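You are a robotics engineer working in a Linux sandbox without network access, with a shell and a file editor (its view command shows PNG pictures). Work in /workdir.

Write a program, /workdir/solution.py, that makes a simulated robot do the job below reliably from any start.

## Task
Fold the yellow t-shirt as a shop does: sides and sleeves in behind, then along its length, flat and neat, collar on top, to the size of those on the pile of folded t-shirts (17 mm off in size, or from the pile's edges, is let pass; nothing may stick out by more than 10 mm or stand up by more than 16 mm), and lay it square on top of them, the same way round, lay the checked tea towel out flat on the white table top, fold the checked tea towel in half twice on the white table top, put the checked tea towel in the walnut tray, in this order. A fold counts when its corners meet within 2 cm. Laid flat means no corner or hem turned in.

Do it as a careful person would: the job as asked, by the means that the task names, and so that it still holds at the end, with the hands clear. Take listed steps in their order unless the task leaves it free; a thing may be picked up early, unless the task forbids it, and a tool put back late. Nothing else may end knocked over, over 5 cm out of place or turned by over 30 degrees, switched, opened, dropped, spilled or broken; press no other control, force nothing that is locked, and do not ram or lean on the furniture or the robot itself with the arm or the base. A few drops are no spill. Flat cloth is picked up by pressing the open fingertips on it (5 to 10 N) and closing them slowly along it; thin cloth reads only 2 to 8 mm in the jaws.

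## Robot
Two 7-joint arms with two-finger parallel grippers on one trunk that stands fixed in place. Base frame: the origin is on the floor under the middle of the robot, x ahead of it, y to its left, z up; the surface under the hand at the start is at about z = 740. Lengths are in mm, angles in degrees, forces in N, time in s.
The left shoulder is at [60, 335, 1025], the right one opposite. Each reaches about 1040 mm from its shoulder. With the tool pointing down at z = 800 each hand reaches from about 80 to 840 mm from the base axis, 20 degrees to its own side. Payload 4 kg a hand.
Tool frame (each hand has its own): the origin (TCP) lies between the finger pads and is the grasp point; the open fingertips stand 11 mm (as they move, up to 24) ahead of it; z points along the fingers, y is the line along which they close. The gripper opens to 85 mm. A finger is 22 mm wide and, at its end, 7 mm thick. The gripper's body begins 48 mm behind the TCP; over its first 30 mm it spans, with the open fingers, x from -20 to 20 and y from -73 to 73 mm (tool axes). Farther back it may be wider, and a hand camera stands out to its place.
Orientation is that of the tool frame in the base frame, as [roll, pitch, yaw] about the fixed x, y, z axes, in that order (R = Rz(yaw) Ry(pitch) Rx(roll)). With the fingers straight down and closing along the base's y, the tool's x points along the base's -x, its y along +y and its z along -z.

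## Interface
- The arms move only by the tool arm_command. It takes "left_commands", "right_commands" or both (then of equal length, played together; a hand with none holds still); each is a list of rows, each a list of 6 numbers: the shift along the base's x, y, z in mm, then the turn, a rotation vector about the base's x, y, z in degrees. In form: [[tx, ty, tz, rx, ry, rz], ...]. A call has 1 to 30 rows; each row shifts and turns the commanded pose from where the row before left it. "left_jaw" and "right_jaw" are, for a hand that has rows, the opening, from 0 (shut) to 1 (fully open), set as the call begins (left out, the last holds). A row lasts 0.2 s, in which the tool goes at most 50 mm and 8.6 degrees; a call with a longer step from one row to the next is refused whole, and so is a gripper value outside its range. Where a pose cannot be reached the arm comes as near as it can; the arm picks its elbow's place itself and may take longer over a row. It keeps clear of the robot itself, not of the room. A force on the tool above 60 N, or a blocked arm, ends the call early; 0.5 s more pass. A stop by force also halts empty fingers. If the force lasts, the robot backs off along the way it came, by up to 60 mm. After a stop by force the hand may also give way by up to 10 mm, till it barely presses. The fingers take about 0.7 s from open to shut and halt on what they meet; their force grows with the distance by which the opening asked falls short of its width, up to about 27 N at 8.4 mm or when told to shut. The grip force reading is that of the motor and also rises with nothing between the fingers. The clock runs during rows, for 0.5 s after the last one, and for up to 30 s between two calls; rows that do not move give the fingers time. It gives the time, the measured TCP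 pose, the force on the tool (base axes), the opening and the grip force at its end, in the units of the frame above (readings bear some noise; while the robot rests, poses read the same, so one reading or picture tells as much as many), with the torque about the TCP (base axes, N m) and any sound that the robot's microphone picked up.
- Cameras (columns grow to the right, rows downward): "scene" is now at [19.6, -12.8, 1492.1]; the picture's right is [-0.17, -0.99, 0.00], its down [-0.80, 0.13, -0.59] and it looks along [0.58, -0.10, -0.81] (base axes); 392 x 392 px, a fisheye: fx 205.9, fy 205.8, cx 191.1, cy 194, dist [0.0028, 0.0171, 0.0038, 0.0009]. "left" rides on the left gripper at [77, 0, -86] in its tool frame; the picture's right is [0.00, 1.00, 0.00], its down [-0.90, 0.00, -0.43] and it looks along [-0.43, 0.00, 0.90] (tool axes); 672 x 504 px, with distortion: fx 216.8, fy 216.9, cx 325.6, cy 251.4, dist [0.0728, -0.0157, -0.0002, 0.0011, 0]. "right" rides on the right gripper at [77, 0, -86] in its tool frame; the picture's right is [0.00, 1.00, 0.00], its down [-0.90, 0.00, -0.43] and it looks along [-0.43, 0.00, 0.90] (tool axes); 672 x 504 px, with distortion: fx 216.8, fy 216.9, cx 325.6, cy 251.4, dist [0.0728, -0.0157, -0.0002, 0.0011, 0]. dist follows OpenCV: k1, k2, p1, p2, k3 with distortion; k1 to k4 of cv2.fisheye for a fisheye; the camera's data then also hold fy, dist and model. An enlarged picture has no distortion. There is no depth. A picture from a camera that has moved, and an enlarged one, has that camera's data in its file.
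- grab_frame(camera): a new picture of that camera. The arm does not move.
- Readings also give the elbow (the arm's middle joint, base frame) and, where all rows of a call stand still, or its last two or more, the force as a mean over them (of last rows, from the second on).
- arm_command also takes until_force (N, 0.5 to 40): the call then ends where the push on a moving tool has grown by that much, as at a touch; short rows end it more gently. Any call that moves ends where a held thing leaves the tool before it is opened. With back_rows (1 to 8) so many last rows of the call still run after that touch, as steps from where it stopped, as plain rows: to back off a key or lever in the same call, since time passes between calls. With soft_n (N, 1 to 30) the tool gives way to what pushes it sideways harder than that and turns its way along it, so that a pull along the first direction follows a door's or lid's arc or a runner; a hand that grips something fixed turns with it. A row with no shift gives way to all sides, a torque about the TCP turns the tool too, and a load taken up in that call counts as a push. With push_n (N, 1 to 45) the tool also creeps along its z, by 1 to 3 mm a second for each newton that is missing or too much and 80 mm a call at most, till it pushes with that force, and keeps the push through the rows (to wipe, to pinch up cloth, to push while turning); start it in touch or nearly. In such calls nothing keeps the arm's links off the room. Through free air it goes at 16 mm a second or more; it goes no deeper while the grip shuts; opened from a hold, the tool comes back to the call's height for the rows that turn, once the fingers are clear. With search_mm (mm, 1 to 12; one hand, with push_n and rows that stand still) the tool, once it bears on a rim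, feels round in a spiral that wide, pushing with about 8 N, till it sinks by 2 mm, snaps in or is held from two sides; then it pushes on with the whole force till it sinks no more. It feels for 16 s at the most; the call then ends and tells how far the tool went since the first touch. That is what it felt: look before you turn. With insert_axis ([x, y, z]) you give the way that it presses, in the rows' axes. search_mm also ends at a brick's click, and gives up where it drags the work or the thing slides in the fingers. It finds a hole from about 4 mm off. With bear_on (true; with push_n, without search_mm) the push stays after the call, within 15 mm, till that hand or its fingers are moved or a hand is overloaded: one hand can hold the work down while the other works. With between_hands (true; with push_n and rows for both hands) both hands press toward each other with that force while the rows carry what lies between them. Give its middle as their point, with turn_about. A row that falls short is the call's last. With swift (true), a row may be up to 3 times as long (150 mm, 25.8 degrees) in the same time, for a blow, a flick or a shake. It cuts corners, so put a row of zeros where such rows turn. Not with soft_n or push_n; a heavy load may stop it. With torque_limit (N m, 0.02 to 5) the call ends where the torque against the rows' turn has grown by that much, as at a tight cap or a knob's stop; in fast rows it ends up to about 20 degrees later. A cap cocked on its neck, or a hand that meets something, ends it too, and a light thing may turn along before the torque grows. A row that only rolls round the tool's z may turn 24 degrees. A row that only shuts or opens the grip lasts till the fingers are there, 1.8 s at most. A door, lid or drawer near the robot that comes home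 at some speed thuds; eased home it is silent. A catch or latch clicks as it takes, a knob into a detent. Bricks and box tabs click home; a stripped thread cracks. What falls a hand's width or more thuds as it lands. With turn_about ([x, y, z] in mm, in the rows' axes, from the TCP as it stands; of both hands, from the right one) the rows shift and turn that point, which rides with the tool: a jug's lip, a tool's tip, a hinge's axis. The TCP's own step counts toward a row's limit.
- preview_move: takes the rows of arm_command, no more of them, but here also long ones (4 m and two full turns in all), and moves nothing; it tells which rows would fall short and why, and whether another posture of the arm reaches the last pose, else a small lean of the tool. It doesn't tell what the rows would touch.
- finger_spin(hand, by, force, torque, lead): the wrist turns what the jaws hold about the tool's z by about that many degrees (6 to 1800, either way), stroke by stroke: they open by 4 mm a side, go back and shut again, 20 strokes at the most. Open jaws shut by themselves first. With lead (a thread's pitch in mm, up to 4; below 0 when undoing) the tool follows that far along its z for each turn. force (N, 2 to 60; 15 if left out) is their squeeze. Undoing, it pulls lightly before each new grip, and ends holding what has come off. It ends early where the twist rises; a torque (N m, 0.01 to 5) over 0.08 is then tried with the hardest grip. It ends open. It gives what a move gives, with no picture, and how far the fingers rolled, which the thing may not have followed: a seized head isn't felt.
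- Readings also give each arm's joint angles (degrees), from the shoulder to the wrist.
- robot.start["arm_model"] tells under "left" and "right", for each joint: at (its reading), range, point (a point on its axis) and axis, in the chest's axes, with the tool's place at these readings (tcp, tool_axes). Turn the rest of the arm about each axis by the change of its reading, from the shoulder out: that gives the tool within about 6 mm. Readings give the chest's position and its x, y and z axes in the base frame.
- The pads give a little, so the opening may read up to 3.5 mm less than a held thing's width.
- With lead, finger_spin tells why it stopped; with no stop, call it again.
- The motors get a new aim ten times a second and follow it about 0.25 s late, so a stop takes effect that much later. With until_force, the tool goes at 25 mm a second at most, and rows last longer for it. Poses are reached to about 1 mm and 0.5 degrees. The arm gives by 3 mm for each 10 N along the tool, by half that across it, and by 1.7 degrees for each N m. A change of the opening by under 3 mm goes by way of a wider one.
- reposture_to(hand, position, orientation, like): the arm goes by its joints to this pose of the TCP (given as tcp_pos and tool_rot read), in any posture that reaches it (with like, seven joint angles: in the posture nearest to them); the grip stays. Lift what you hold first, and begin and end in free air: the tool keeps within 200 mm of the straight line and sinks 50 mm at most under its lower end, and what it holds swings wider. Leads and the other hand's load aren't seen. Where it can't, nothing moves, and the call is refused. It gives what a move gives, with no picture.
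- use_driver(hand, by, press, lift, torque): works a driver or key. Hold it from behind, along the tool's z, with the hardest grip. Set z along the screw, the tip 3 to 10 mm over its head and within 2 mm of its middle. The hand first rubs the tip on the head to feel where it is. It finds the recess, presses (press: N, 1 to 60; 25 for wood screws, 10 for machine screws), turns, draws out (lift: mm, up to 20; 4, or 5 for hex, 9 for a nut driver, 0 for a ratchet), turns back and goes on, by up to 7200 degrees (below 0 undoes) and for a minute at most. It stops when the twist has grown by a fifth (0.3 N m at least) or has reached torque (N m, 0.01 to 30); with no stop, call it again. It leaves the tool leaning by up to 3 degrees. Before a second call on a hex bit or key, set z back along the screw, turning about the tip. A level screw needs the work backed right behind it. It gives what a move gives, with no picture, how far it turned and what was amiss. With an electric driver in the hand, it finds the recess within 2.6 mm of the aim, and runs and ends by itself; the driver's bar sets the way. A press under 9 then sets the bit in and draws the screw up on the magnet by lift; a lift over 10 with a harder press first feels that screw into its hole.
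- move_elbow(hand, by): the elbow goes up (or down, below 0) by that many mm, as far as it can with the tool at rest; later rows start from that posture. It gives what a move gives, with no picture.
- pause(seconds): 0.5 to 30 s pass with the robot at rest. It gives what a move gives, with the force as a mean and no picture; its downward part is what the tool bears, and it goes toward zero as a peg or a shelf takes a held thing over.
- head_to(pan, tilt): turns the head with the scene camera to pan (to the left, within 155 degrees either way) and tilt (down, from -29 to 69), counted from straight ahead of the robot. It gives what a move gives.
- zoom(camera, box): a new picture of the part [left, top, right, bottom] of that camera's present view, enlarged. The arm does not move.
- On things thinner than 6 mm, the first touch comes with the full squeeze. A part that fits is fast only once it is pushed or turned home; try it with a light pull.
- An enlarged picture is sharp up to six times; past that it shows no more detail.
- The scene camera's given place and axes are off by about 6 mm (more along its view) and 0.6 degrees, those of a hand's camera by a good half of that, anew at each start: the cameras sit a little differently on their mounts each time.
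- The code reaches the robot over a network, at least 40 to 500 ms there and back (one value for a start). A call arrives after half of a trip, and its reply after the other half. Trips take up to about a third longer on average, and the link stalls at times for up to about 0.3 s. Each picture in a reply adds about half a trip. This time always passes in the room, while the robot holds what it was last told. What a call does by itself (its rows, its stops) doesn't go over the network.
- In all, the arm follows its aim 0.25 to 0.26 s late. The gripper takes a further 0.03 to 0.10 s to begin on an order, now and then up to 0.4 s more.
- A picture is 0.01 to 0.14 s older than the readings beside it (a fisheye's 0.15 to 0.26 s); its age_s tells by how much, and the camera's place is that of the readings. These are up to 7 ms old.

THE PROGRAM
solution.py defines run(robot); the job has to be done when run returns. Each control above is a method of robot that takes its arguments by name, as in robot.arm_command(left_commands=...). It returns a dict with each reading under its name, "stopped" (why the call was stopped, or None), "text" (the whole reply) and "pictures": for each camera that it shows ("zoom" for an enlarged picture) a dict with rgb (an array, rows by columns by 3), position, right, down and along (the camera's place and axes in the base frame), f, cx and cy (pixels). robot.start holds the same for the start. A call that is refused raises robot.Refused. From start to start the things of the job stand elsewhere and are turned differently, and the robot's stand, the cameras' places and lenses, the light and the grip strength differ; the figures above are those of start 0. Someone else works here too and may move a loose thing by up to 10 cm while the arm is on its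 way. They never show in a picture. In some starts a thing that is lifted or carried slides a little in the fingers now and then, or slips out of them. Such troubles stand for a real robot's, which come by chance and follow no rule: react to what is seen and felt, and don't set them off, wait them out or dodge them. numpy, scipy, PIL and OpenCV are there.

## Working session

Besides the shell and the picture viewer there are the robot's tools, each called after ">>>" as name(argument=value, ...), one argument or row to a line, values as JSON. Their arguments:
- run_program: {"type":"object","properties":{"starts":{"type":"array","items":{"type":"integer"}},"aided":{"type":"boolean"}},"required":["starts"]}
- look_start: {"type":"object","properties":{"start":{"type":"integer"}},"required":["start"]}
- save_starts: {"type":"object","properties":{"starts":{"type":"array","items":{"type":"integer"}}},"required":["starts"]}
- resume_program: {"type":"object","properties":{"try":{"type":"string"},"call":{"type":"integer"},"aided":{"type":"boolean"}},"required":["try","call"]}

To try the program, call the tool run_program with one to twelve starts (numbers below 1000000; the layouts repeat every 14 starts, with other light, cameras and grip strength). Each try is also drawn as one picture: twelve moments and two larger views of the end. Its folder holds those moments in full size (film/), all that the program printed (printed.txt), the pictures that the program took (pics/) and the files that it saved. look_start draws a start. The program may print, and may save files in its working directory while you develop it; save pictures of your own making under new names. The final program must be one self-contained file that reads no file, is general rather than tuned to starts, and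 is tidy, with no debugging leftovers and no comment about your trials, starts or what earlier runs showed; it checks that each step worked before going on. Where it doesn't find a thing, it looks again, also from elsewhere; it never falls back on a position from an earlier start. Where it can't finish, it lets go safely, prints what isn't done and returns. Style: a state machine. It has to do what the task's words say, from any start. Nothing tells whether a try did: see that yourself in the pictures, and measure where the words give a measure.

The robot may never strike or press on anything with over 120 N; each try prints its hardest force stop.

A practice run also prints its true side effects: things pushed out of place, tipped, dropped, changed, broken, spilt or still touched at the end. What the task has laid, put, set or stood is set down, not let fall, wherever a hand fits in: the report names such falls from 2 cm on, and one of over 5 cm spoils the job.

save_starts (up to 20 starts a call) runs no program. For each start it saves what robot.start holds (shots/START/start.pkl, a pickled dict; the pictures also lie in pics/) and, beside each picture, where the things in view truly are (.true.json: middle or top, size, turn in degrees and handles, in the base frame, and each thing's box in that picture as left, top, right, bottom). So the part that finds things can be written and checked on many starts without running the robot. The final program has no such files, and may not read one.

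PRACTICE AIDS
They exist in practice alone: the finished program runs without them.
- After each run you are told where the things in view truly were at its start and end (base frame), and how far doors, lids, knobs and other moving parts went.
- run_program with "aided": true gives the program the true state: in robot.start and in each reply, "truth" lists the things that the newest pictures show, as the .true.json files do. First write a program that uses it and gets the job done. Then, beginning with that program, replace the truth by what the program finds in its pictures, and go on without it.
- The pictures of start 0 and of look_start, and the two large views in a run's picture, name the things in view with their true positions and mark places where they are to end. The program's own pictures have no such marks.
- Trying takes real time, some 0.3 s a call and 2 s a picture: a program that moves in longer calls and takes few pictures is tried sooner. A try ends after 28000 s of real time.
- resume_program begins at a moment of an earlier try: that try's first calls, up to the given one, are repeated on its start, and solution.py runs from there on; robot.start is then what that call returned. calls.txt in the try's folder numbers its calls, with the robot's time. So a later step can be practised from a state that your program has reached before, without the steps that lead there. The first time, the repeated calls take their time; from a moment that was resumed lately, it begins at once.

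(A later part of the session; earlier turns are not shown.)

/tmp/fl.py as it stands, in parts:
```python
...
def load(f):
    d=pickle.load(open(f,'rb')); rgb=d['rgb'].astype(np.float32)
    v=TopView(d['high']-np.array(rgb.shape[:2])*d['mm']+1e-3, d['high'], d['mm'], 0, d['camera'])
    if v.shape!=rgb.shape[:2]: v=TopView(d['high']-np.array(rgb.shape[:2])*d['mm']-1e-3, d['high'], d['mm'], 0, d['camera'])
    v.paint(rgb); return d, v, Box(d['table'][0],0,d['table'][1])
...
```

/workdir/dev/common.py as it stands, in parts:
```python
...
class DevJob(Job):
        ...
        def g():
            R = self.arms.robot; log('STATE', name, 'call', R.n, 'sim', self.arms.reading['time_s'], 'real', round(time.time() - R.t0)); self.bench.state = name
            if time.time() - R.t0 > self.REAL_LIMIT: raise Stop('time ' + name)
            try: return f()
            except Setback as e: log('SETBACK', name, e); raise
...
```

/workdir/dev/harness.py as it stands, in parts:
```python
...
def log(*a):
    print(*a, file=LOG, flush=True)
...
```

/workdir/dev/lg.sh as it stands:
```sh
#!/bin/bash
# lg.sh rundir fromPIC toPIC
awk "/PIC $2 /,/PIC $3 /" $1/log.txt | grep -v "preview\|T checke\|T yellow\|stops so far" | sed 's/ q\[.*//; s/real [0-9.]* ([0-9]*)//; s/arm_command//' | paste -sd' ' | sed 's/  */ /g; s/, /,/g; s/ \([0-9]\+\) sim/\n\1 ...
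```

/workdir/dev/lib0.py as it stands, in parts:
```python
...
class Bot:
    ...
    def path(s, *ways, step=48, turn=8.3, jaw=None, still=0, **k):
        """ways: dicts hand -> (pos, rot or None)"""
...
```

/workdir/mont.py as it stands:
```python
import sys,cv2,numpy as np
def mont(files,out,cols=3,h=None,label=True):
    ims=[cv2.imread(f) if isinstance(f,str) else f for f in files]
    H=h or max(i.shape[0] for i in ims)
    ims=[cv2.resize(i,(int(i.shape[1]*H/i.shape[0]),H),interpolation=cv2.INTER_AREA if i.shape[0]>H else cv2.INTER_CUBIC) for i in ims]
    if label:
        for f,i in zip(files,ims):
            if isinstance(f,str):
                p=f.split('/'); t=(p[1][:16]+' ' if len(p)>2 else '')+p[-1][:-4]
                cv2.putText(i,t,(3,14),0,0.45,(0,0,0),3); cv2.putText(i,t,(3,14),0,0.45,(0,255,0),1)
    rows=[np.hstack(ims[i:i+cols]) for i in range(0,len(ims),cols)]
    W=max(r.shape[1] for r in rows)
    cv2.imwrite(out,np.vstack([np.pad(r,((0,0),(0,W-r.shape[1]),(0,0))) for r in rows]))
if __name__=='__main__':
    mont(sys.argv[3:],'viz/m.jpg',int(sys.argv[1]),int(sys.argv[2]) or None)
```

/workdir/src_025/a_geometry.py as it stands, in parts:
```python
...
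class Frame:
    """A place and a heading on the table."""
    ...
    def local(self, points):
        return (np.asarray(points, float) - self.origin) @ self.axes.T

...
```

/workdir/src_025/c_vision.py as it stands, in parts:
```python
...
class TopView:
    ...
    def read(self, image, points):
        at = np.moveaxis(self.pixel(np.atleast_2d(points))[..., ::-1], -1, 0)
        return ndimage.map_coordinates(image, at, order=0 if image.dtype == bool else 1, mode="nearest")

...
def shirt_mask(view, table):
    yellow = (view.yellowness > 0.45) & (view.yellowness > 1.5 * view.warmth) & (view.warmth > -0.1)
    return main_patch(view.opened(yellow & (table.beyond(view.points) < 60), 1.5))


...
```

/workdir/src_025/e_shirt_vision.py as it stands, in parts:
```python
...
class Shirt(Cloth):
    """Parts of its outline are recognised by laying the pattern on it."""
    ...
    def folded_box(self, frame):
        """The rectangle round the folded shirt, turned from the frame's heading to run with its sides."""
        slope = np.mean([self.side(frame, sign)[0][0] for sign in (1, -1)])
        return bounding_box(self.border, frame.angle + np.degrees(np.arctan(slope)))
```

```bash
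cd /workdir; cp -r src src_027; python3 dev/r.py runs/027* | sed 's/ beyond.*//; s/ x \[[0-9,]*\]//' | cut -c1-620 | grep -v "^    edge_to"; python3 dev/p.py runs/027*; grep -H FAULT runs/027*/log.txt; cat dev/p.py
```

```text
start266 FAULT folded shirt p14:40 LF424 p15:62 LT374 p16:98(-8) S0 S2 p17:99(-9) LT228 p18:97(-1) S0 S2 p19:99(-6)
    check_f p22 0.51 top 9 [-2,-2,3] [4,2,2] z [4,6,4,1] ex[2,3]
    check_f p26 0.26 top 20 rel [[0,4,5],[2,-1,3],[6,1,3],[-8,-5,14]] MAX 18 ex[4,9]
    check_t p31 0.26 top 28 rel [[-1,3,11],[5,0,11],[5,1,9],[-8,-5,17]] MAX 16
start267 FAULT folded shirt p14:38 LF437 p15:73 LT223 p16:80 LT347 p17:87(-6) LT239 p18:88(-6) S0 S2 p19:88(-11) LT239 p20:88(-24) S0 S2 p21:90(-25) LT LT368 p22:90(-18) S0 S2 p23:90(-10) LT240 p24:91(1) S0 S2 p25:91(2) LT231 p26:90(-2) S0 S2 p27:90(1) LT LT349 p28:90(-10) S0 S2 p29:91(-14) LT242 p30:91(1) S0 S2 p31:91(0) LT363 p32:90(3) S0 S2
start268 p14:28 trail p15:35 LT277 p16:48 LT480 p17:61 LT237 p18:99(10) S0 S2 p19:99(5)
    check_f p22 0.5 top 16 [12,-1,3] [12,-2,3] z [4,4,1,1] ex[3,0]
    check_f p26 0.25 top 23 rel [[-3,-5,2],[4,-6,4],[1,3,7],[-2,7,1]] MAX 15 ex[4,3]
    check_t p31 0.27 top 26 rel [[-2,-4,9],[5,-2,10],[-1,2,14],[-1,3,7]] MAX 8
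start269 FAULT folded shirt p14:23 trail p15:24 LF375 p16:57 LT223 p17:97(6) S0 S2 p18:98(5)
    check_f p21 0.51 top 12 [-1,2,4] [1,-1,1] z [5,2,1,1] ex[2,4]
    check_f p25 0.25 top 19 rel [[-4,-3,2],[4,0,4],[6,4,8],[-6,0,1]] MAX 14 ex[4,1]
    check_t p30 0.26 top 24 rel [[-2,-4,8],[7,2,12],[-1,2,16],[-3,0,7]] MAX 12
start270 p14:33 LF LF LF LF trail p15:44 LF520 p16:54 LT219 p17:86(-39) LT !slip p18:29 LT351 p19:58 LT205 p20:88(-39) S0 S2 p21:93(-8) S2 S3 p22:93(8) LT225 p23:98(15) S0 S2 p24:98(6)
    check_f p27 0.5 top 19 [5,-1,-12] [-1,2,-14] z [3,5,19,15] ex[3,9]
    check_f p31 0.26 top 16 rel [[-2,-1,1],[0,3,16],[0,-2,7],[0,1,5]] MAX 16 ex[1,6]
    check_t p36 0.25 top 25 rel [[-1,-3,7],[-5,0,23],[3,1,15],[3,2,13]] MAX 17
start271 p14:23 trail p15:35 LF415 p16:79 LT !slip p17:41 LT335 p18:51 LF279 p19:63 trail p20:52 LT217 p21:72 LT283 p22:80 LT296 p23:82 LT222 p24:97(30) S0 S2 p25:98(24) S2 S3 p26:99(24) S2 p27:99(25) LT375 p28:97(19) S0 S2 p29:97(22) LT239 p30:98(2) S0 S2 p31:99(4)
    check_f p35 0.5 top 14 [11,9,-12] [-2,0,-8] z [1,6,14,13] ex[3,0]
    check_f p39 0.26 top 18 rel [[-4,-6,1],[8,1,9],[8,-2,6],[-14,6,10]] MAX 24 ex[3,-1]
    check_t p44 0.25 top 24 rel [[-1,-5,7],[5,-1,17],[6,-1,13],[-10,8,14]] MAX 18
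start272 FAULT folded shirt p14:37 LF361 p15:69 LT238 p16:95(51) S0 S2 p17:96(63) LT380 p18:99(5) S0 S2 p19:99(-2) LT240 p20:98(2) S0 S2 p21:99(-1)
    check_f p24 0.49 top 14 [-5,3,1] [-3,-1,13] z [2,14,1,1] ex[2,6]
    check_f p28 0.25 top 21 rel [[-3,2,1],[3,-1,1],[4,0,12],[-5,0,1]] MAX 14 ex[4,4]
    check_t p34 0.25 top 21 rel [[-2,1,8],[4,-1,9],[-2,-2,13],[0,3,7]] MAX 8
start273 p14:20 trail p15:35 LF430 p16:62 LT237 p17:98(7) S0 S2 p18:98(2)
    check_f p21 0.51 top 11 [1,2,7] [0,3,4] z [8,5,1,1] ex[0,3]
    check_f p25 0.26 top 17 rel [[-1,1,3],[2,-1,7],[2,-1,12],[-2,2,1]] MAX 12 ex[4,3]
    check_t p30 0.25 top 22 rel [[0,0,9],[3,1,13],[-2,-1,17],[-1,1,7]] MAX 10
start274 FAULT folded shirt p14:44 LF !slip p15:34 LF354 p16:58 LT178 p17:81 LT !the right hand is empty p18:78 LT332 p19:87(-4) LT244 p20:93(-13) S0 S2 p21:96(1)
    check_f p24 0.51 top 15 [4,-4,-14] [-2,-3,-2] z [1,1,3,15] ex[5,0]
    check_f p28 0.26 top 21 rel [[-7,-3,1],[7,5,9],[3,-1,4],[-4,-2,3]] MAX 18 ex[3,2]
    check_t p33 0.26 top 21 rel [[-5,-4,7],[0,4,15],[6,2,13],[0,-2,12]] MAX 13
start275 p14:37 LF519 p15:53 LT202 p16:89(16) S0 S2 p17:91(41) LT !the left hand is empty p18:89(76) S0 S2 p19:96(62) S0 S1 p20:97(53) S1 p21:98(59) LT LT386 p22:99(8) S0 S2 p23:99(5) LT240 p24:91(3) S0 S2 p25:91(-5) LT LT385 p26:99(10) S0 S2 p27:100(4) LT224 p28:95(21) S0 S2 p29:98(7)
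    check_f p32 0.51 top 11 [0,4,1] [2,-1,5] z [3,7,2,2] ex[2,7]
    check_f p36 0.26 top 18 rel [[-1,-2,3],[4,2,6],[1,4,12],[-3,-2,1]] MAX 13 ex[5,0]
start276 p14:37 LT LT LF293 p15:74 LT180 p16:92(-27) LT377 p17:93(21) S0 S2 p18:96(14) LT226 p19:97(3) S0 S2 p20:98(0)
    check_f p23 0.51 top 13 [3,-2,7] [2,-4,1] z [8,2,1,1] ex[1,1]
    check_f p27 0.26 top 14 rel [[0,0,4],[0,-4,7],[-4,-2,8],[4,4,1]] MAX 13 ex[4,0]
    check_t p32 0.26 top 20 rel [[2,1,8],[2,-1,13],[-7,-3,13],[3,2,7]] MAX 13
start278 p14:32 LF LF LF513 p15:55 LT171 p16:90(1) S0 S2 p17:94(-13) S1 p18:97(-18) S2 p19:98(-16) LT224 p20:99(2) S0 S2 p21:98(0)
    check_f p24 0.51 top 15 [10,-1,5] [2,-8,-1] z [6,2,3,1] ex[5,1]
    check_f p28 0.27 top 18 rel [[3,-1,1],[1,-5,3],[-10,-4,4],[7,11,1]] MAX 23 ex[2,6]
    check_t p33 0.26 top 26 rel [[4,0,8],[3,-2,12],[-15,-6,9],[7,7,7]] MAX 26
027_start266  strip [439,185] [181,177] 3 4 
   crease x[-89,90] y[-107,-111] sh x[-90,90] y[87,105] neck [-6,105] hem y[82,73] top 31 end top 31 vis [8,0] [[-12,4],[-7,-3]] 4 1 0
027_start267  strip [434,179] [176,169] 2 3 
   crease x[-83,95] y[-110,-109] sh x[-87,95] y[102,101] neck [-2,108] hem y[72,69] top 33 end top 33 vis [6,-2] [[-7,-8],[-12,-4]] 1 2 0
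027_start268  strip [442,187] [183,169] 5 4 
   crease x[-90,85] y[-111,-116] sh x[-92,92] y[91,95] neck [-6,97] hem y[73,69] top 30 end top 30 vis [-1,1] [[2,4],[-7,-5]] 4 3 0
027_start269  strip [441,186] [179,171] 3 7 
   crease x[-74,89] y[-111,-113] sh x[-85,87] y[89,109] neck [3,104] hem y[85,67] top 31 end top 30 vis [6,-4] [[-14,-2],[-8,1]] 2 1 0
027_start270  strip [436,187] [178,178] 4 3 
   crease x[-77,99] y[-112,-107] sh x[-92,101] y[91,94] neck [4,102] hem y[83,66] top 30 end top 30 vis [1,0] [[-8,-5],[-4,6]] 3 2 0
027_start271  strip [443,194] [179,180] 5 6 
   crease x[-82,92] y[-111,-116] sh x[-96,89] y[92,99] neck [-10,101] hem y[86,69] top 30 end top 30 vis [7,-2] [[-9,0],[-6,-2]] 3 2 0
027_start272  strip [433,180] [178,156] 4 6 
   crease x[-82,87] y[-110,-109] sh x[-80,96] y[103,98] neck [4,110] hem y[74,71] top 34 end top 34 vis [8,-4] [[-10,-2],[-17,-5]] 2 2 0
027_start273  strip [442,197] [195,158] 6 10 
   crease x[-90,95] y[-101,-97] sh x[-65,87] y[114,101] neck [-10,107] hem y[93,82] top 45 end top 45 vis [0,-4] [[-10,-2],[-8,-1]] 6 5 0
027_start274  strip [439,177] [168,167] 4 3 
   crease x[-82,87] y[-107,-110] sh x[-90,88] y[95,106] neck [-7,106] hem y[89,73] top 28 end top 28 vis [7,-4] [[-9,-12],[-17,-3]] 2 3 0
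027_start275  strip [431,187] [181,179] 6 3 
   crease x[-91,93] y[-110,-109] sh x[-101,100] y[96,95] neck [-8,111] hem y[80,64] top 31 end top 30 vis [10,-5] [[-8,7],[-10,2]] 3 2 0
027_start276  strip [439,184] [176,178] 3 3 
   crease x[-83,99] y[-114,-108] sh x[-92,92] y[94,101] neck [-5,103] hem y[83,66] top 30 end top 30 vis [6,-5] [[-10,-5],[-5,2]] 3 2 0
027_start278  strip [438,188] [183,177] 4 7 
   crease x[-75,92] y[-114,-115] sh x[-89,102] y[89,100] neck [6,105] hem y[82,68] top 31 end top 31 vis [4,-3] [[-7,-8],[-2,8]] 1 1 0
runs/027_start266/log.txt:FAULT folded shirt
runs/027_start267/log.txt:FAULT folded shirt
runs/027_start269/log.txt:FAULT folded shirt
runs/027_start272/log.txt:FAULT folded shirt
runs/027_start274/log.txt:FAULT folded shirt
import sys, glob, pickle, numpy as np, re
for d in sys.argv[1:]:
    L = open(d + '/log.txt').read()
    v = re.search(r'VARIANT (.{0,40})', L); out = [d[5:], v.group(1) if v and '{' not in v.group(1) else '']
    fs = sorted(glob.glob(d + '/v*_check_shirt_shirt.pkl')) + sorted(glob.glob(d + '/v*_return_pile_shirt.pkl'))[-1:]
    for m in re.findall(r'NOTE strip \[.*?\] \S+ (.*)', L)[-1:]: out.append('strip ' + m.replace(', ', ','))
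    for f in fs:
        A = pickle.load(open(f, 'rb'))['all']
        if not A: continue
        s = A['yellow t-shirt']; p = A['folded blue t-shirt']
        a = np.radians(p['yaw']); R = np.array([[np.cos(a), np.sin(a)], [-np.sin(a), np.cos(a)]])
        if 'return' in f: out.append('end top %d' % (s['top_z'] - 782)); continue
        loc = lambda q: (np.array(q)[..., :2] - p['centre'][:2]) @ R.T
        c = loc(s['corners']); c = c[np.argsort(c[:, 1])]; lo = c[:2][np.argsort(c[:2, 0])]; hi = c[2:][np.argsort(c[2:, 0])]
        r = lambda x: np.round(x).astype(int).tolist()
        out.append(f"\n   crease x{r(lo[:,0])} y{r(lo[:,1])} sh x{r(hi[:,0])} y{r(hi[:,1])} neck {r(loc(s['neck']))} hem y{r(loc(s['own_corners'])[:2,1])} top {s['top_z']-782:.0f}".replace(', ', ','))
    out += ['vis ' + m.replace(', ', ',') for m in re.findall(r'NOTE packet (.*)', L)]
    print(*out)
```

```bash
cd /workdir && python3 mont.py 4 380 runs/027*/v*check_shirt_top.jpg
```

```text
(no output)
```

View /workdir/viz/m.jpg

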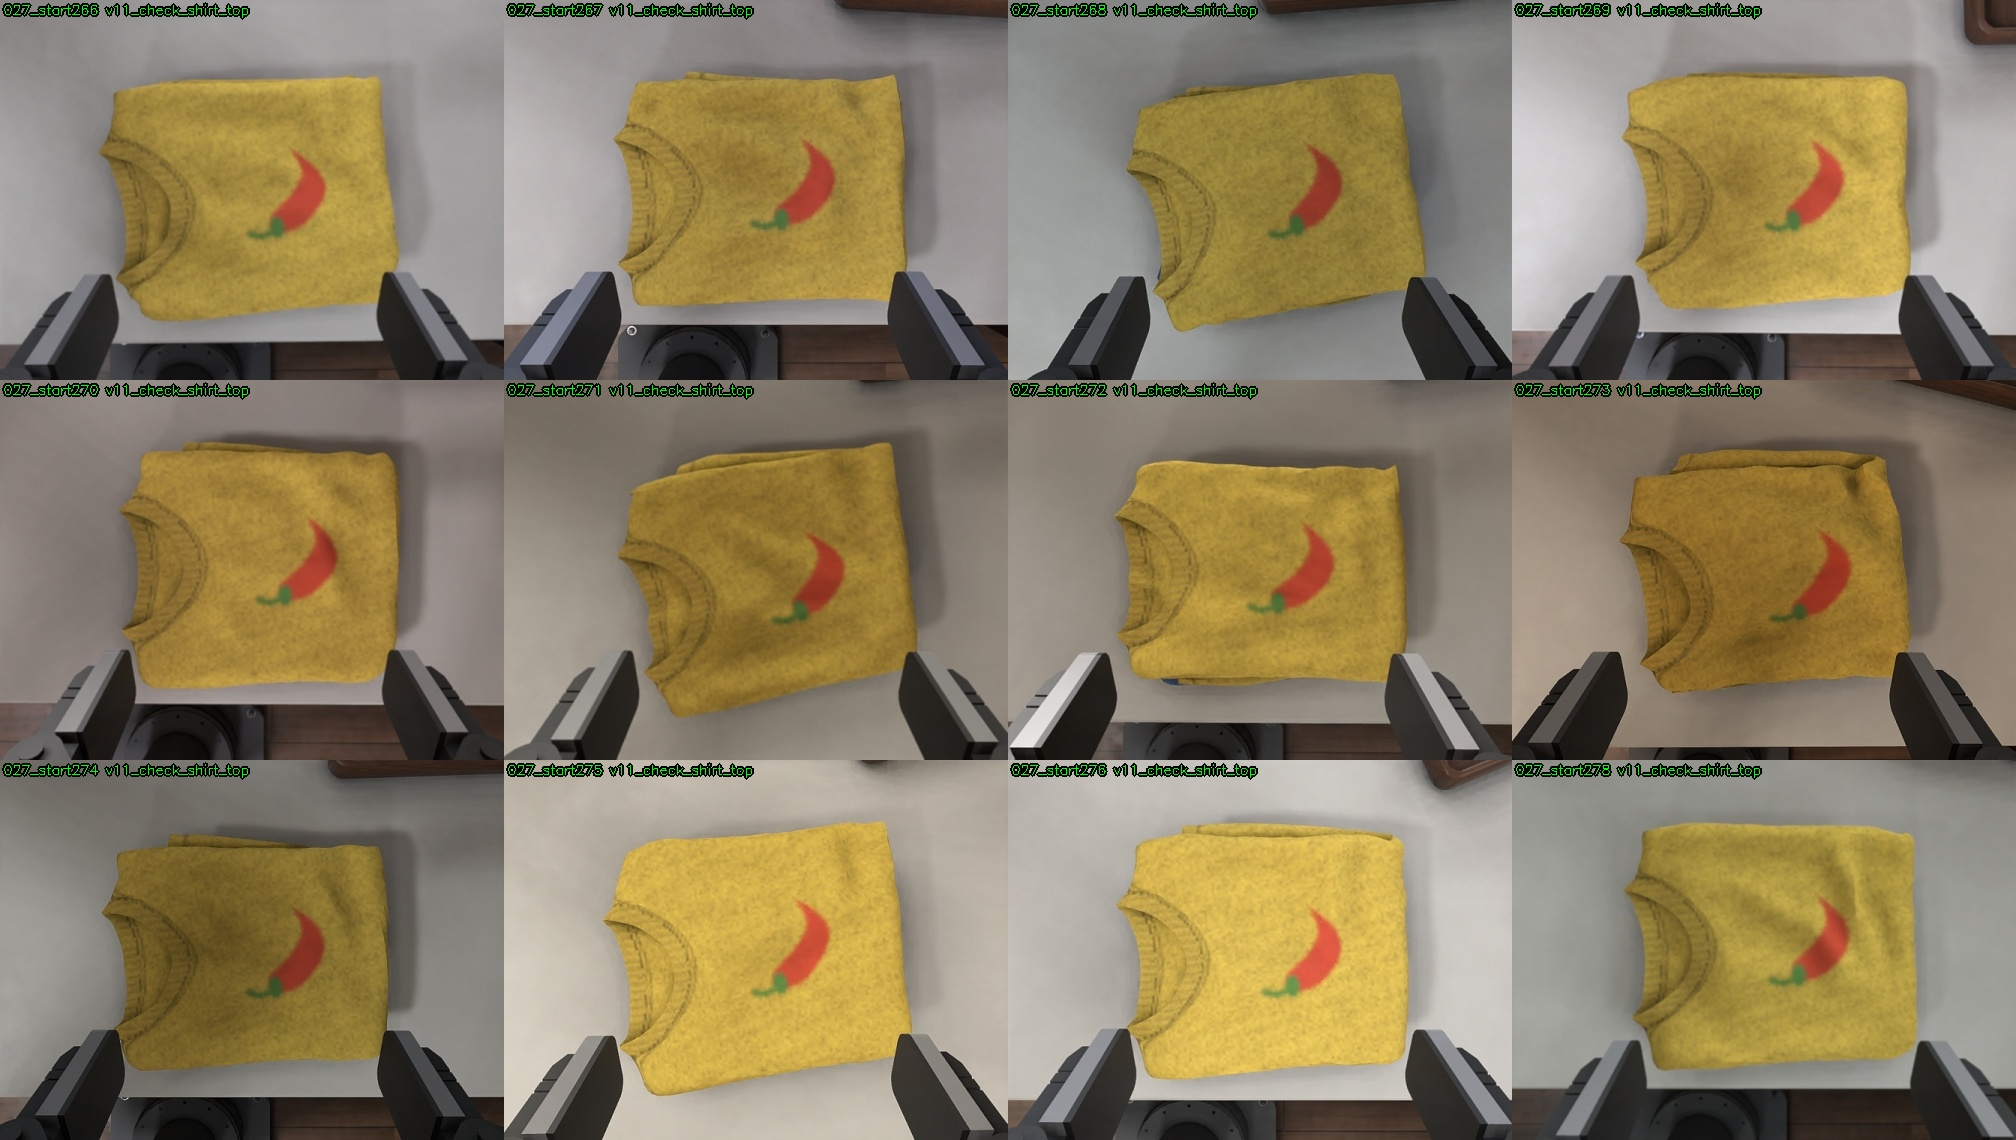

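```bash
cd /workdir && cat src/e_shirt_vision.py; ls runs/027_start273/v*.jpg | head -14 | xargs -n1 basename | tr '\n' ' '; cat > /tmp/st.py <<'E'
import sys; sys.path.insert(0,'/tmp')
from fl import *
I=lambda a: np.round(a).astype(int).tolist()
Ls=[];Rs=[]
for r in sorted(glob.glob('/workdir/'+sys.argv[1])):
    fs=sorted(glob.glob(r+'/v*fetch_pile_shirt.pkl'))
    if not fs: continue
    d,v,tb=load(fs[-1]); s=Shirt(v,shirt_mask(v,tb),0,10); b=s.folded_box(Frame((0,0),90)); loc=b.local(s.border)
    xs=np.array([-195,-130,-65,0,65,130,175]); e=np.array([[loc[abs(loc[:,0]-x)<5,1].max(),loc[abs(loc[:,0]-x)<5,1].min()] for x in xs])
    T=d['truth']; Ls.append(e[:,0]); Rs.append(-e[:,1])
    fs1=re.findall(r'NOTE first side (\[.*?\] \d+)',open(r+'/log.txt').read())[-1]
    print(r[-3:], 'near',I(e[:,0]),'far',I(-e[:,1]),'neck',I(b.local(T['neck'][:2])[1]),'own',I(b.local(np.array(T['own_corners'])[:,:2])[:,1]),'top',round(T['top_z']-740),'ang',round(b.angle),fs1)
print(I(np.mean(Ls,0)),I(np.mean(Rs,0)),I(np.mean(Ls,0)+np.mean(Rs,0)),I(np.std(np.array(Ls)+Rs,0)))
E
echo; python3 /tmp/st.py 'runs/027*' | sed 's/, /,/g'; python3 /tmp/st.py 'runs/021*' | sed 's/, /,/g'; python3 mont.py 4 330 runs/027*/v*fetch_pile_shirt.jpg
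```

```text
# ---------------------------------------------------------------- reading the shirt
# Pattern points are (from the hem toward the collar, to the left of the middle).

SHIRT_LENGTH, HEM_HALF, SLEEVE_TIP = 435.0, 151.0, np.array([342.0, 243.0])
PATTERN = {
    "hem": [(0, HEM_HALF), (0, 0)],
    "waist": [(110, 153), (0, HEM_HALF)],
    "chest": [(235, 156), (110, 153)],
    "shoulder": [(428, 62), (395, 130)],
    "collar": [(421, 0), (424, 28), (SHIRT_LENGTH, 50), (428, 62)],
}


def pattern_edge(part):
    """Rows of [point, outward direction] along a part of the flat shirt's outline, both halves."""
    rows = []
    for start, end in itertools.pairwise(np.array(PATTERN[part], float)):
        for point in np.linspace(start, end, 2 * round(norm(end - start) / 9) + 1)[1::2]:
            rows.append([*point, *-left_of(unit(end - start))])
    return np.vstack([rows, np.array(rows) * [1, -1, 1, -1]])


class Shirt(Cloth):
    """Parts of its outline are recognised by laying the pattern on it."""

    TURN_WEIGHT = 14.0

    def __init__(self, view, mask, floor=0.0, thickness=5.0):
        super().__init__(view, mask, floor + thickness / 3, floor + thickness)
        self.tree = cKDTree(np.c_[self.border, self.TURN_WEIGHT * outward(self.border)])
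        self.print_shows = view.area(mask & (view.warmth > 0.75) & ~view.grown(~mask, 6)) > 150

    def nearest(self, frame, edge):
        apart, index = self.tree.query(np.c_[frame.world(edge[:, :2]), self.TURN_WEIGHT * edge[:, 2:] @ frame.axes])
        return apart, self.border[index]

    def match(self, frame, *parts):
        """From 0 to 1, how well the worst half of these parts is met."""
        misses = (self.nearest(frame, pattern_edge(part))[0].reshape(2, -1) for part in parts)
        return min(np.exp(-(miss / 12) ** 2).mean(axis=1).min() for miss in misses)

    def refine(self, frame, edge):
        for reach in np.geomspace(40, 8, 14):
            apart, seen = self.nearest(frame, edge)
            weight = 1 / (1 + (apart / reach) ** 2) ** 2
            middle, seen_middle = (np.average(points, axis=0, weights=weight) for points in (edge[:, :2], seen))
            spread = ((edge[:, :2] - middle).T * weight) @ (seen - seen_middle)
            angle = heading([np.trace(spread), spread[0, 1] - spread[1, 0]])
            frame = Frame(seen_middle - Frame((0, 0), angle).world(middle), angle)
        return frame

    def fit(self, *parts):
        """The pattern's frame in which these parts lie best on the outline."""
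        edge = np.vstack([pattern_edge(part) for part in parts])
        frames = []
        for angle in range(0, 360, 20):
            along = Frame(self.centre, angle).local(self.border)[:, 0]
            back = along.min() if "hem" in parts else along.max() - SHIRT_LENGTH
            frames += [self.refine(Frame(Frame(self.centre, angle).world([back, aside]), angle), edge)
                       for aside in (-50, 0, 50)]
        return max(frames, key=lambda frame: np.exp(-(self.nearest(frame, edge)[0] / 10) ** 2).mean())

    def folded_box(self, frame):
        """The rectangle round the folded shirt, turned from the frame's heading to run with its sides."""
        slope = np.mean([self.side(frame, sign)[0][0] for sign in (1, -1)])
        return bounding_box(self.border, frame.angle + np.degrees(np.arctan(slope)))


v01_spread_shirt_shirt.jpg v02_spread_shirt_shirt.jpg v03_spread_shirt_shirt.jpg v04_spread_shirt_shirt.jpg v05_fold_first_side_held.jpg v06_fold_second_side_shirt.jpg v07_fold_second_side_held.jpg v08_fetch_pile_shirt.jpg v09_fold_onto_pile_held.jpg v10_check_shirt_shirt.jpg v11_check_shirt_top.jpg v12_return_pile_shirt.jpg v13_return_pile_shirt.jpg v14_spread_towel_towel.jpg 
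266 near [91,91,88,90,88,90,90] far [91,90,88,88,89,89,91] neck 9 own [50,-20,38,-28] top 27 ang 89 [91,84] 3
267 near [89,88,87,87,85,86,89] far [88,86,85,84,85,84,86] neck 8 own [48,-31,51,-28] top 27 ang 89 [91,83] 3
268 near [92,94,90,90,87,88,93] far [94,90,86,84,84,84,87] neck 10 own [57,-31,18,-15] top 25 ang 96 [89,81] 6
269 near [93,89,89,90,87,88,86] far [92,90,87,83,85,88,93] neck 6 own [52,-17,41,-22] top 26 ang 90 [91,88] 2
270 near [91,88,89,88,85,91,93] far [92,90,89,87,91,90,93] neck 4 own [44,-39,41,-35] top 26 ang 89 [88,76] 5
271 near [91,88,92,88,86,90,96] far [95,91,87,90,90,93,94] neck 12 own [54,-41,25,-42] top 27 ang 96 [84,78] 9
272 near [88,88,84,82,79,81,82] far [88,88,86,83,79,82,85] neck 3 own [39,-24,43,-19] top 33 ang 89 [92,79] 3
273 near [98,98,89,87,82,84,86] far [88,98,94,86,80,85,91] neck 8 own [52,-33,8,-35] top 41 ang 93 [82,82] 3
274 near [83,85,85,83,82,85,88] far [86,84,81,85,83,83,88] neck 6 own [40,-4,37,-54] top 24 ang 90 [90,81] 6
275 near [85,93,92,92,88,91,93] far [90,89,90,89,90,89,93] neck 7 own [49,-30,12,-43] top 29 ang 94 [93,78] 4
276 near [89,89,90,88,86,91,92] far [87,88,88,87,88,89,92] neck 8 own [44,-15,37,-42] top 23 ang 90 [92,83] 4
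278 near [93,92,93,92,87,93,94] far [92,90,89,86,87,89,94] neck 7 own [56,-36,34,-38] top 23 ang 89 [91,78] 6
[90,90,89,88,85,88,90] [90,89,87,86,86,87,90] [180,180,177,174,171,175,181] [6,6,5,4,6,6,6]
154 near [94,94,95,93,89,92,96] far [95,92,90,89,90,90,93] neck 8 own [53,-26,40,-38] top 24 ang 90 [85,78] 8
158 near [92,89,88,86,85,92,94] far [91,91,89,85,88,90,94] neck 11 own [50,-34,17,-31] top 27 ang 90 [86,75] 10
160 near [88,94,92,88,85,90,92] far [95,88,88,88,87,84,85] neck 9 own [42,-26,39,-46] top 26 ang 89 [93,83] 5
164 near [90,88,88,89,87,89,92] far [93,88,89,90,90,89,92] neck 1 own [33,-26,47,-42] top 21 ang 89 [93,90] 6
[91,92,91,89,86,91,93] [93,90,89,88,89,88,91] [184,181,180,177,175,179,184] [3,4,3,4,3,3,4]
```

View /workdir/viz/m.jpg

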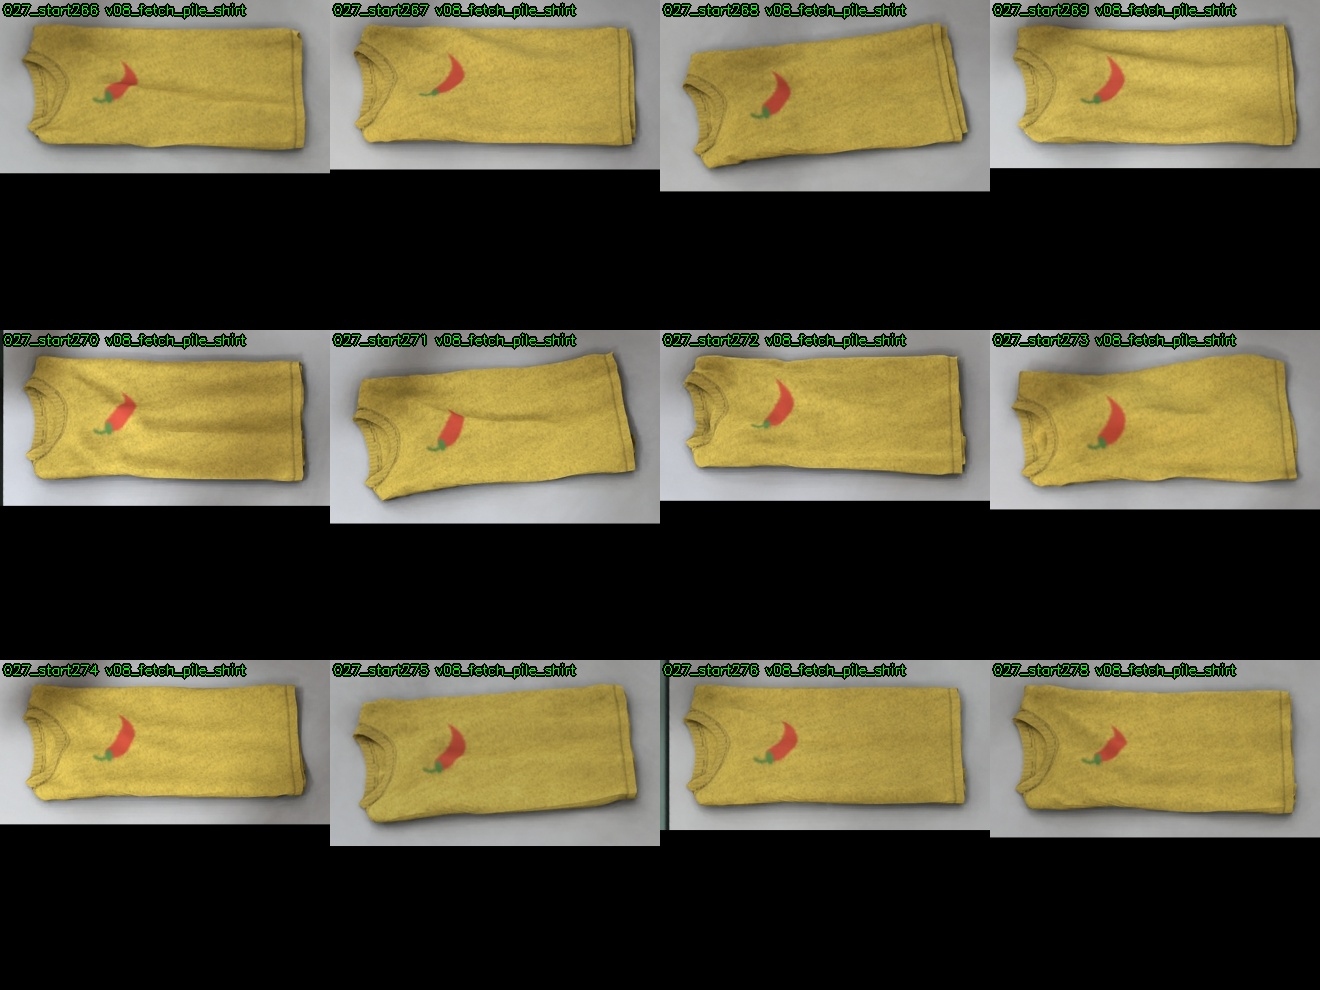

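```bash
cd /workdir && python3 mont.py 6 330 runs/027_start273/v0[4-9]*.jpg runs/027_start272/v0[4-9]*.jpg runs/027_start276/v0[4-9]*.jpg; dev/lg.sh runs/027_start273 4 8 170 | grep -v "^[0-9]* [0-9.]* real" | head -40; for d in runs/027*; do echo $d $(grep " T yellow" $d/log.txt | grep -o "top_z': [0-9]*" | cut -d' ' -f2 | head -10); done
```

```text
PIC 4 call 86 STATE fold_first_side call
88 150.7 rows 10 {'left_jaw': 0.88} l [544.9,432.2,770.0] F[0.8,-0.3,-0.8] w75.8 g0
89 153.4 rows 1 {'left_jaw': 0.0} l [546.2,433.4,775.2] F[0.2,1.0,5.2] w13.7 g24
90 156.6 rows 12 l [912.3,444.1,782.9] F[-0.2,-0.5,3.5] w12.1 g20
91 157.7 rows 2 {'left_jaw': 0.82} l [910.6,444.6,780.7] F[0.2,-0.3,0.5] w70.2 g0
92 159.1 rows 3 l [909.4,444.3,871.5] F[0.0,0.6,0.1] w70.2 g0
93 162.5 rows 14 l [378.8,521.3,1023.6] F[0.4,-0.1,0.0] w70.2 g0 94 zoom 95 zoom
97 168.1 rows 15 {'right_jaw': 0.42,'left_jaw': 0.42} l [408.6,20.6,898.8] F[0.3,-0.1,-0.1] w36.4 g0 r [767.6,-4.1,897.9] F[-0.1,-0.9,0.4] w35.9 g0
98 170.2 rows 4 l [407.7,26.3,765.6] F[0.1,0.4,1.9] w36.4 g0 r [769.2,0.5,769.8] F[-0.7,0.0,-0.6] w35.9 g0
99 171.5 rows 3 {'push_n': 7.0} l [407.7,26.1,765.1] F[-1.0,0.7,6.0] w37.1 g0 r [771.6,1.3,766.7] F[-0.6,-0.2,3.4] w35.9 g0
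100 177.1 rows 1 {'right_jaw': 0.0,'left_jaw': 0.0,'push_n': 7.0} l [409.1,25.7,766.4] F[0.8,-0.1,5.3] w4.0 g8 r [772.7,2.5,767.9] F[-0.8,0.6,7.5] w2.2 g25
101 178.8 rows 1 {'left_jaw': 0.04} l [409.2,25.6,766.8] F[0.2,0.1,2.6] w3.2 g24
102 179.7 rows 1 {'left_jaw': 0.0} l [409.2,25.6,766.8] F[0.1,0.0,2.3] w3.2 g24
103 185.2 rows 24 l [742.2,355.3,1096.2] F[0.7,-0.2,-0.5] w3.2 g24 r [748.1,-21.7,1093.7] F[-0.3,-0.1,-0.1] w2.2 g25 104 zoom PIC 5 call 104
105 189.9 rows 18 l [405.2,346.2,771.7] F[0.0,0.1,0.7] w3.2 g24 r [408.4,-25.3,770.1] F[0.9,0.6,0.5] w2.2 g25
106 190.9 rows 2 {'left_jaw': 0.35,'right_jaw': 0.35} l [405.7,346.1,774.2] F[-0.4,-0.5,0.0] w30.2 g0 r [408.0,-26.0,777.6] F[0.0,0.5,-0.3] w30.5 g0
107 192.4 rows 4 l [386.3,345.2,875.5] F[-0.1,0.4,0.4] w30.2 g0 r [388.1,-27.6,880.2] F[1.2,0.0,0.5] w30.5 g0 STATE fold_second_side call
108 197.4 rows 16 l [378.8,520.8,1024.4] F[0.2,0.6,-0.6] w30.2 g0 r [381.3,-518.2,1022.7] F[-0.2,0.1,0.5] w30.5 g0 109 zoom 110 zoom 111 zoom PIC 6 call 111 NOTE first si
113 202.6 rows 13 {'left_jaw': 0.42,'right_jaw': 0.42} l [582.1,376.9,896.0] F[0.0,0.3,0.1] w36.4 g0 r [596.5,5.8,897.1] F[-0.6,-0.7,0.6] w36.5 g0
114 204.0 rows 4 l [579.9,376.8,766.2] F[-0.6,0.5,0.5] w36.4 g0 r [596.8,9.5,766.4] F[-0.2,0.6,1.1] w36.5 g0
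115 205.3 rows 3 {'push_n': 7.0} l [580.7,377.1,764.8] F[-0.9,-0.0,5.1] w36.9 g1 r [597.5,9.7,765.2] F[-0.6,-0.6,3.9] w37.0 g1
116 207.4 rows 1 {'left_jaw': 0.0,'right_jaw': 0.0,'push_n': 7.0} l [580.9,376.6,766.4] F[-1.6,0.0,6.8] w3.2 g25 r [597.1,10.6,766.5] F[-0.8,0.1,6.5] w4.2 g16
117 210.1 rows 10 l [415.2,371.8,930.8] F[-0.8,-0.7,0.5] w3.2 g25 r [431.9,-1.7,930.1] F[-0.6,-0.0,0.4] w4.2 g15 118 zoom PIC 7 call 118
119 213.2 rows 11 l [578.6,376.6,772.3] F[-0.1,-0.4,-0.3] w3.2 g24 r [593.3,2.7,771.7] F[-1.0,1.6,-0.4] w4.2 g15
120 214.3 rows 2 {'left_jaw': 0.35,'right_jaw': 0.35} l [579.0,377.7,779.9] F[0.7,0.2,0.2] w30.4 g0 r [593.8,2.5,776.9] F[0.3,0.0,-0.8] w30.6 g0
121 215.8 rows 4 l [599.5,379.2,882.3] F[-0.1,-0.1,0.1] w30.4 g0 r [609.3,1.3,882.6] F[-0.4,0.9,-0.2] w30.2 g0 STATE fetch_pile call
122 219.4 rows 14 l [378.5,520.2,1024.5] F[-0.1,0.9,-1.1] w30.4 g0 r [379.0,-521.2,1023.2] F[0.1,-0.6,0.5] w30.5 g0 123 zoom 124 zoom 125 zoom PIC 8 call 125
runs/027_start266 843 835 791 765 1087 765 923 767 847 813
runs/027_start267 843 837 775 769 1085 764 920 767 849 815
runs/027_start268 843 838 774 769 1089 766 918 765 846 812
runs/027_start269 843 836 775 774 1088 764 920 766 842 813
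runs/027_start270 843 836 779 772 1087 766 922 766 844 812
runs/027_start271 843 831 778 772 1089 769 918 767 845 812
runs/027_start272 843 836 784 768 1088 762 921 773 844 816
runs/027_start273 843 835 777 766 1087 769 926 781 847 827
runs/027_start274 843 839 772 770 1089 763 922 764 845 810
runs/027_start275 843 836 782 771 1088 763 921 769 844 813
runs/027_start276 843 835 782 764 1088 762 920 763 844 812
runs/027_start278 843 838 772 766 1087 763 921 763 842 813
```

View /workdir/viz/m.jpg

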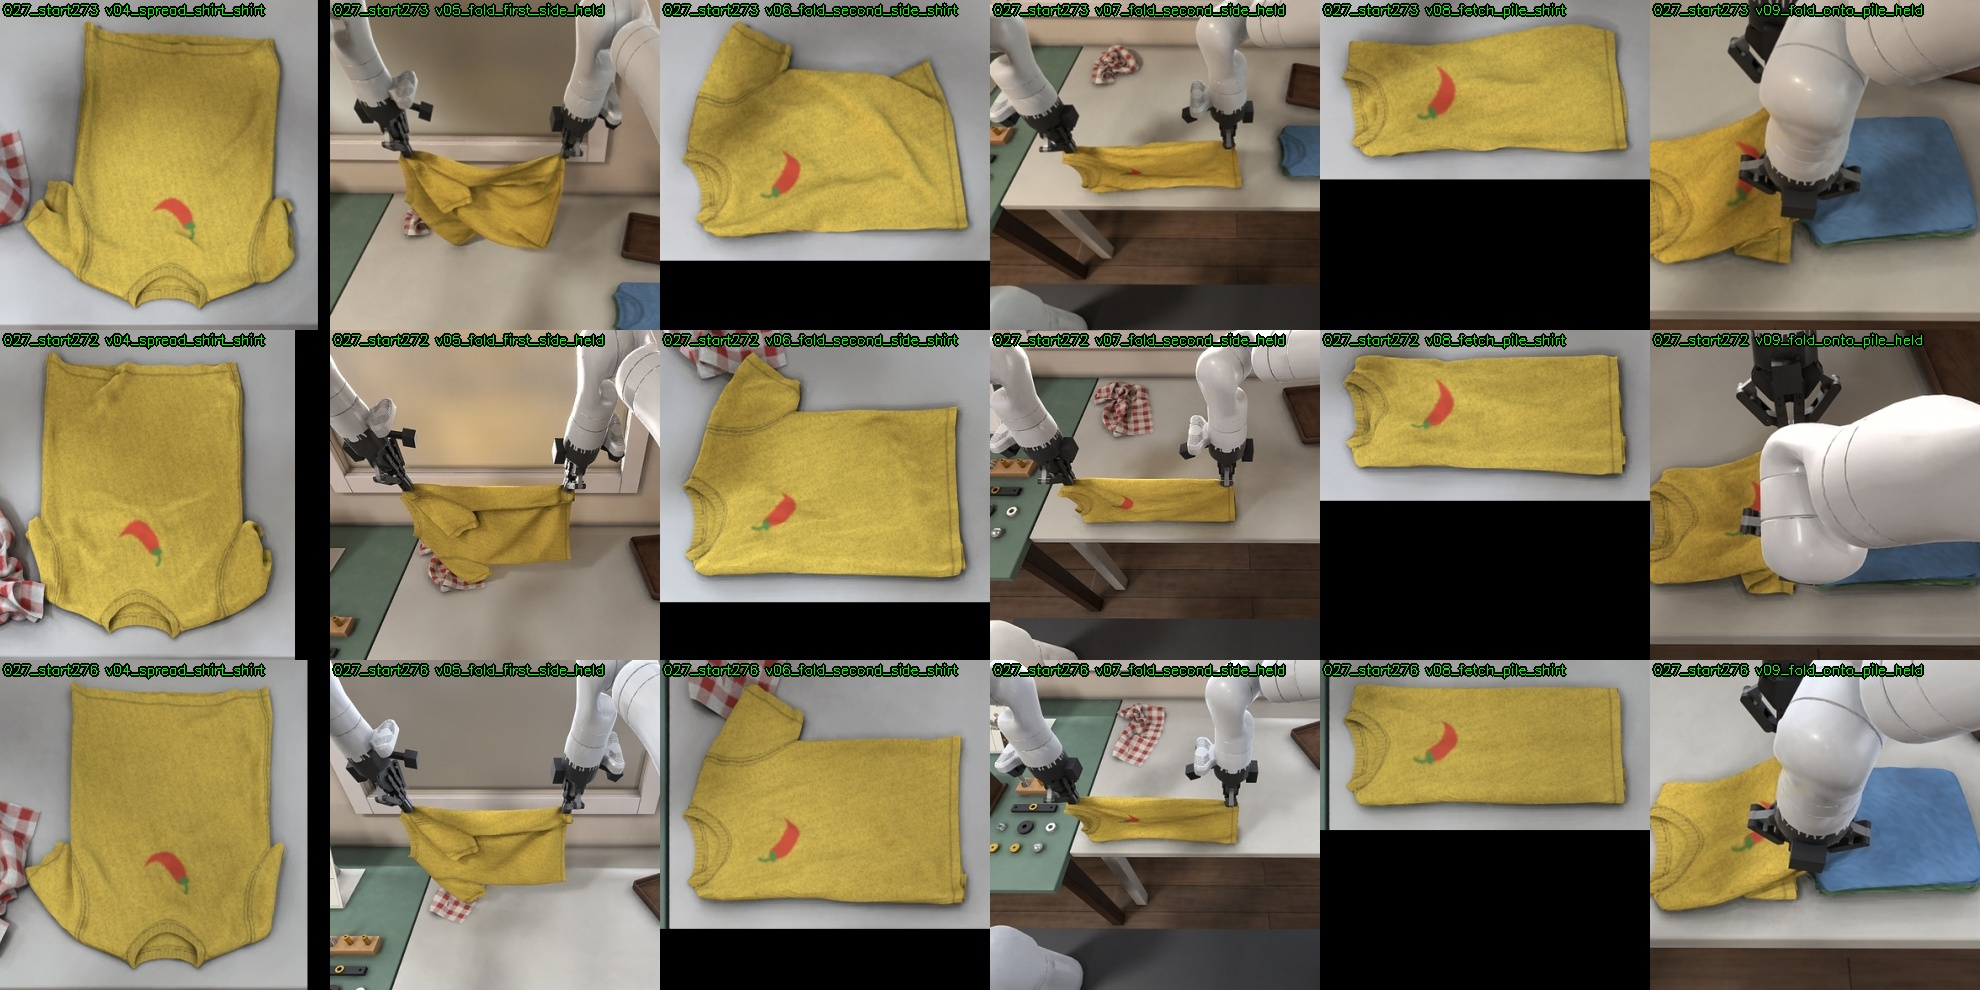

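```bash
cd /workdir && cat > /tmp/gw.py <<'E'
import sys,glob,re
for d in sorted(glob.glob('runs/01[4-9]*')+glob.glob('runs/02*')):
    try: L=open(d+'/log.txt').read()
    except: continue
    out=[]
    for seg in L.split('STATE ')[1:]:
        n=seg.split()[0]
        if n in('fold_first_side','fold_second_side','fold_onto_pile'):
            parts=re.split(r'\nPIC ',seg)
            for p,q in zip(parts,parts[1:]):
                if 'push_n' in p:
                    w=re.findall(r' ([lr]) \[.*? w([\d.]+) g(\d+)',p)[-2:]; out.append(n[5:8]+' '+'/'.join(x[1] for x in w)+('*' if len(re.findall(r"jaw': 0.0, [^\n]*push_n",p))>1 else ''))
        if n in('fold_second_side','fetch_pile','check_shirt'):
            t=re.findall(r"top_z': (\d+)",seg)[:1]; out.insert(len(out)-(n=='fold_second_side'),'(%s)'%(int(t[0])-740 if t else ''))
    if out: print(d[5:],*out)
E
python3 /tmp/gw.py; python3 mont.py 6 330 runs/027*/v06*.jpg runs/027*/v04*.jpg
```

```text
019_start140 fir 3.7/3.1 (24) sec 3.2/3.9 (29) ont 5.9/4.0 (72)
019_start141 fir 3.6/2.9 (24) sec 4.4/2.9 (29) ont 4.7/4.5 (74)
019_start142 fir 3.1/3.2 (30) sec 3.3/3.2 (27) ont 4.7/4.7 (75)
019_start143 fir 3.7/2.8 (28) sec 3.8/3.3 (32) (32) ont 4.8/4.9 (72)
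019_start144 fir 3.3/3.2 (29) sec 3.3/3.3 (24) ont 6.5/6.4 (71)
019_start145 fir 3.0/2.9 (23) sec 3.1/4.0 (29) ont 5.8/5.5 (69)
019_start146 fir 3.2/3.0 (23) sec 3.2/3.6 (25) ont 6.0/4.9 (69)
019_start147 fir 4.1/3.0 (26) sec 3.1/3.1 (26) ont 5.4/4.5 (69)
019_start149 fir 3.2/3.3 (31) sec 3.5/3.3 (29) ont 3.1/5.0 (73)
019_start150 fir 4.2/2.9 (22) sec 3.1/4.0 (24) (24) (24) (24) (24) (24) (24)
019_start151 fir 3.4/3.2 (24) sec 3.1/3.7 (27) (27) (27) (27) (27) ont 4.5/5.9 (71)
019_start153 fir 3.7/3.5 (23) sec 3.4/3.3 (27) ont 5.3/5.6 (73)
021_start154 fir 3.6/3.2 (26) sec 4.0/3.3 (24) ont 3.7/4.6 (71)
021_start158 fir 2.9/3.5 (23) sec 3.0/3.6 (27) ont 4.3/5.1 (71)
021_start160 fir 3.1/3.4 (25) sec 3.1/2.6 (26) ont 5.0/5.6 (72)
021_start164 fir 3.7/3.1 (28) sec 3.3/3.0 (21) ont 6.0/5.4 (72)
027_start266 fir 3.8/3.6 (25) sec 3.6/3.3 (27) ont 4.1/4.9 (73)
027_start267 fir 3.8/3.7 (24) sec 3.3/3.5 (27) ont 6.1/5.5 (75)
027_start268 fir 3.5/3.4 (26) sec 3.1/3.4 (25) ont 5.5/6.4 (72)
027_start269 fir 3.2/3.4 (24) sec 3.1/3.7 (26) ont 5.3/3.8 (73)
027_start270 fir 4.0/3.9 (26) sec 3.4/3.6 (26) ont 5.1/4.5 (72)
027_start271 fir 3.1/3.3 (29) sec 3.4/2.8 (27) ont 6.4/3.4 (72)
027_start272 fir 3.6/3.4 (22) sec 3.6/3.6 (33) ont 3.8/4.9 (76)
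027_start273 fir 3.2/2.2 (29) sec 3.2/4.2 (41) ont 3.8/4.0 (87)
027_start274 fir 3.5/3.0 (23) sec 3.4/4.0 (24) ont 4.2/5.2 (70)
027_start275 fir 3.4/3.3 (23) sec 3.2/4.0 (29) ont 5.2/4.4 (73)
027_start276 fir 3.0/3.6 (22) sec 4.1/3.2 (23) ont 5.0/4.5 (72)
027_start278 fir 3.2/3.3 (23) sec 3.3/3.6 (23) ont 4.4/4.3 (73)
```

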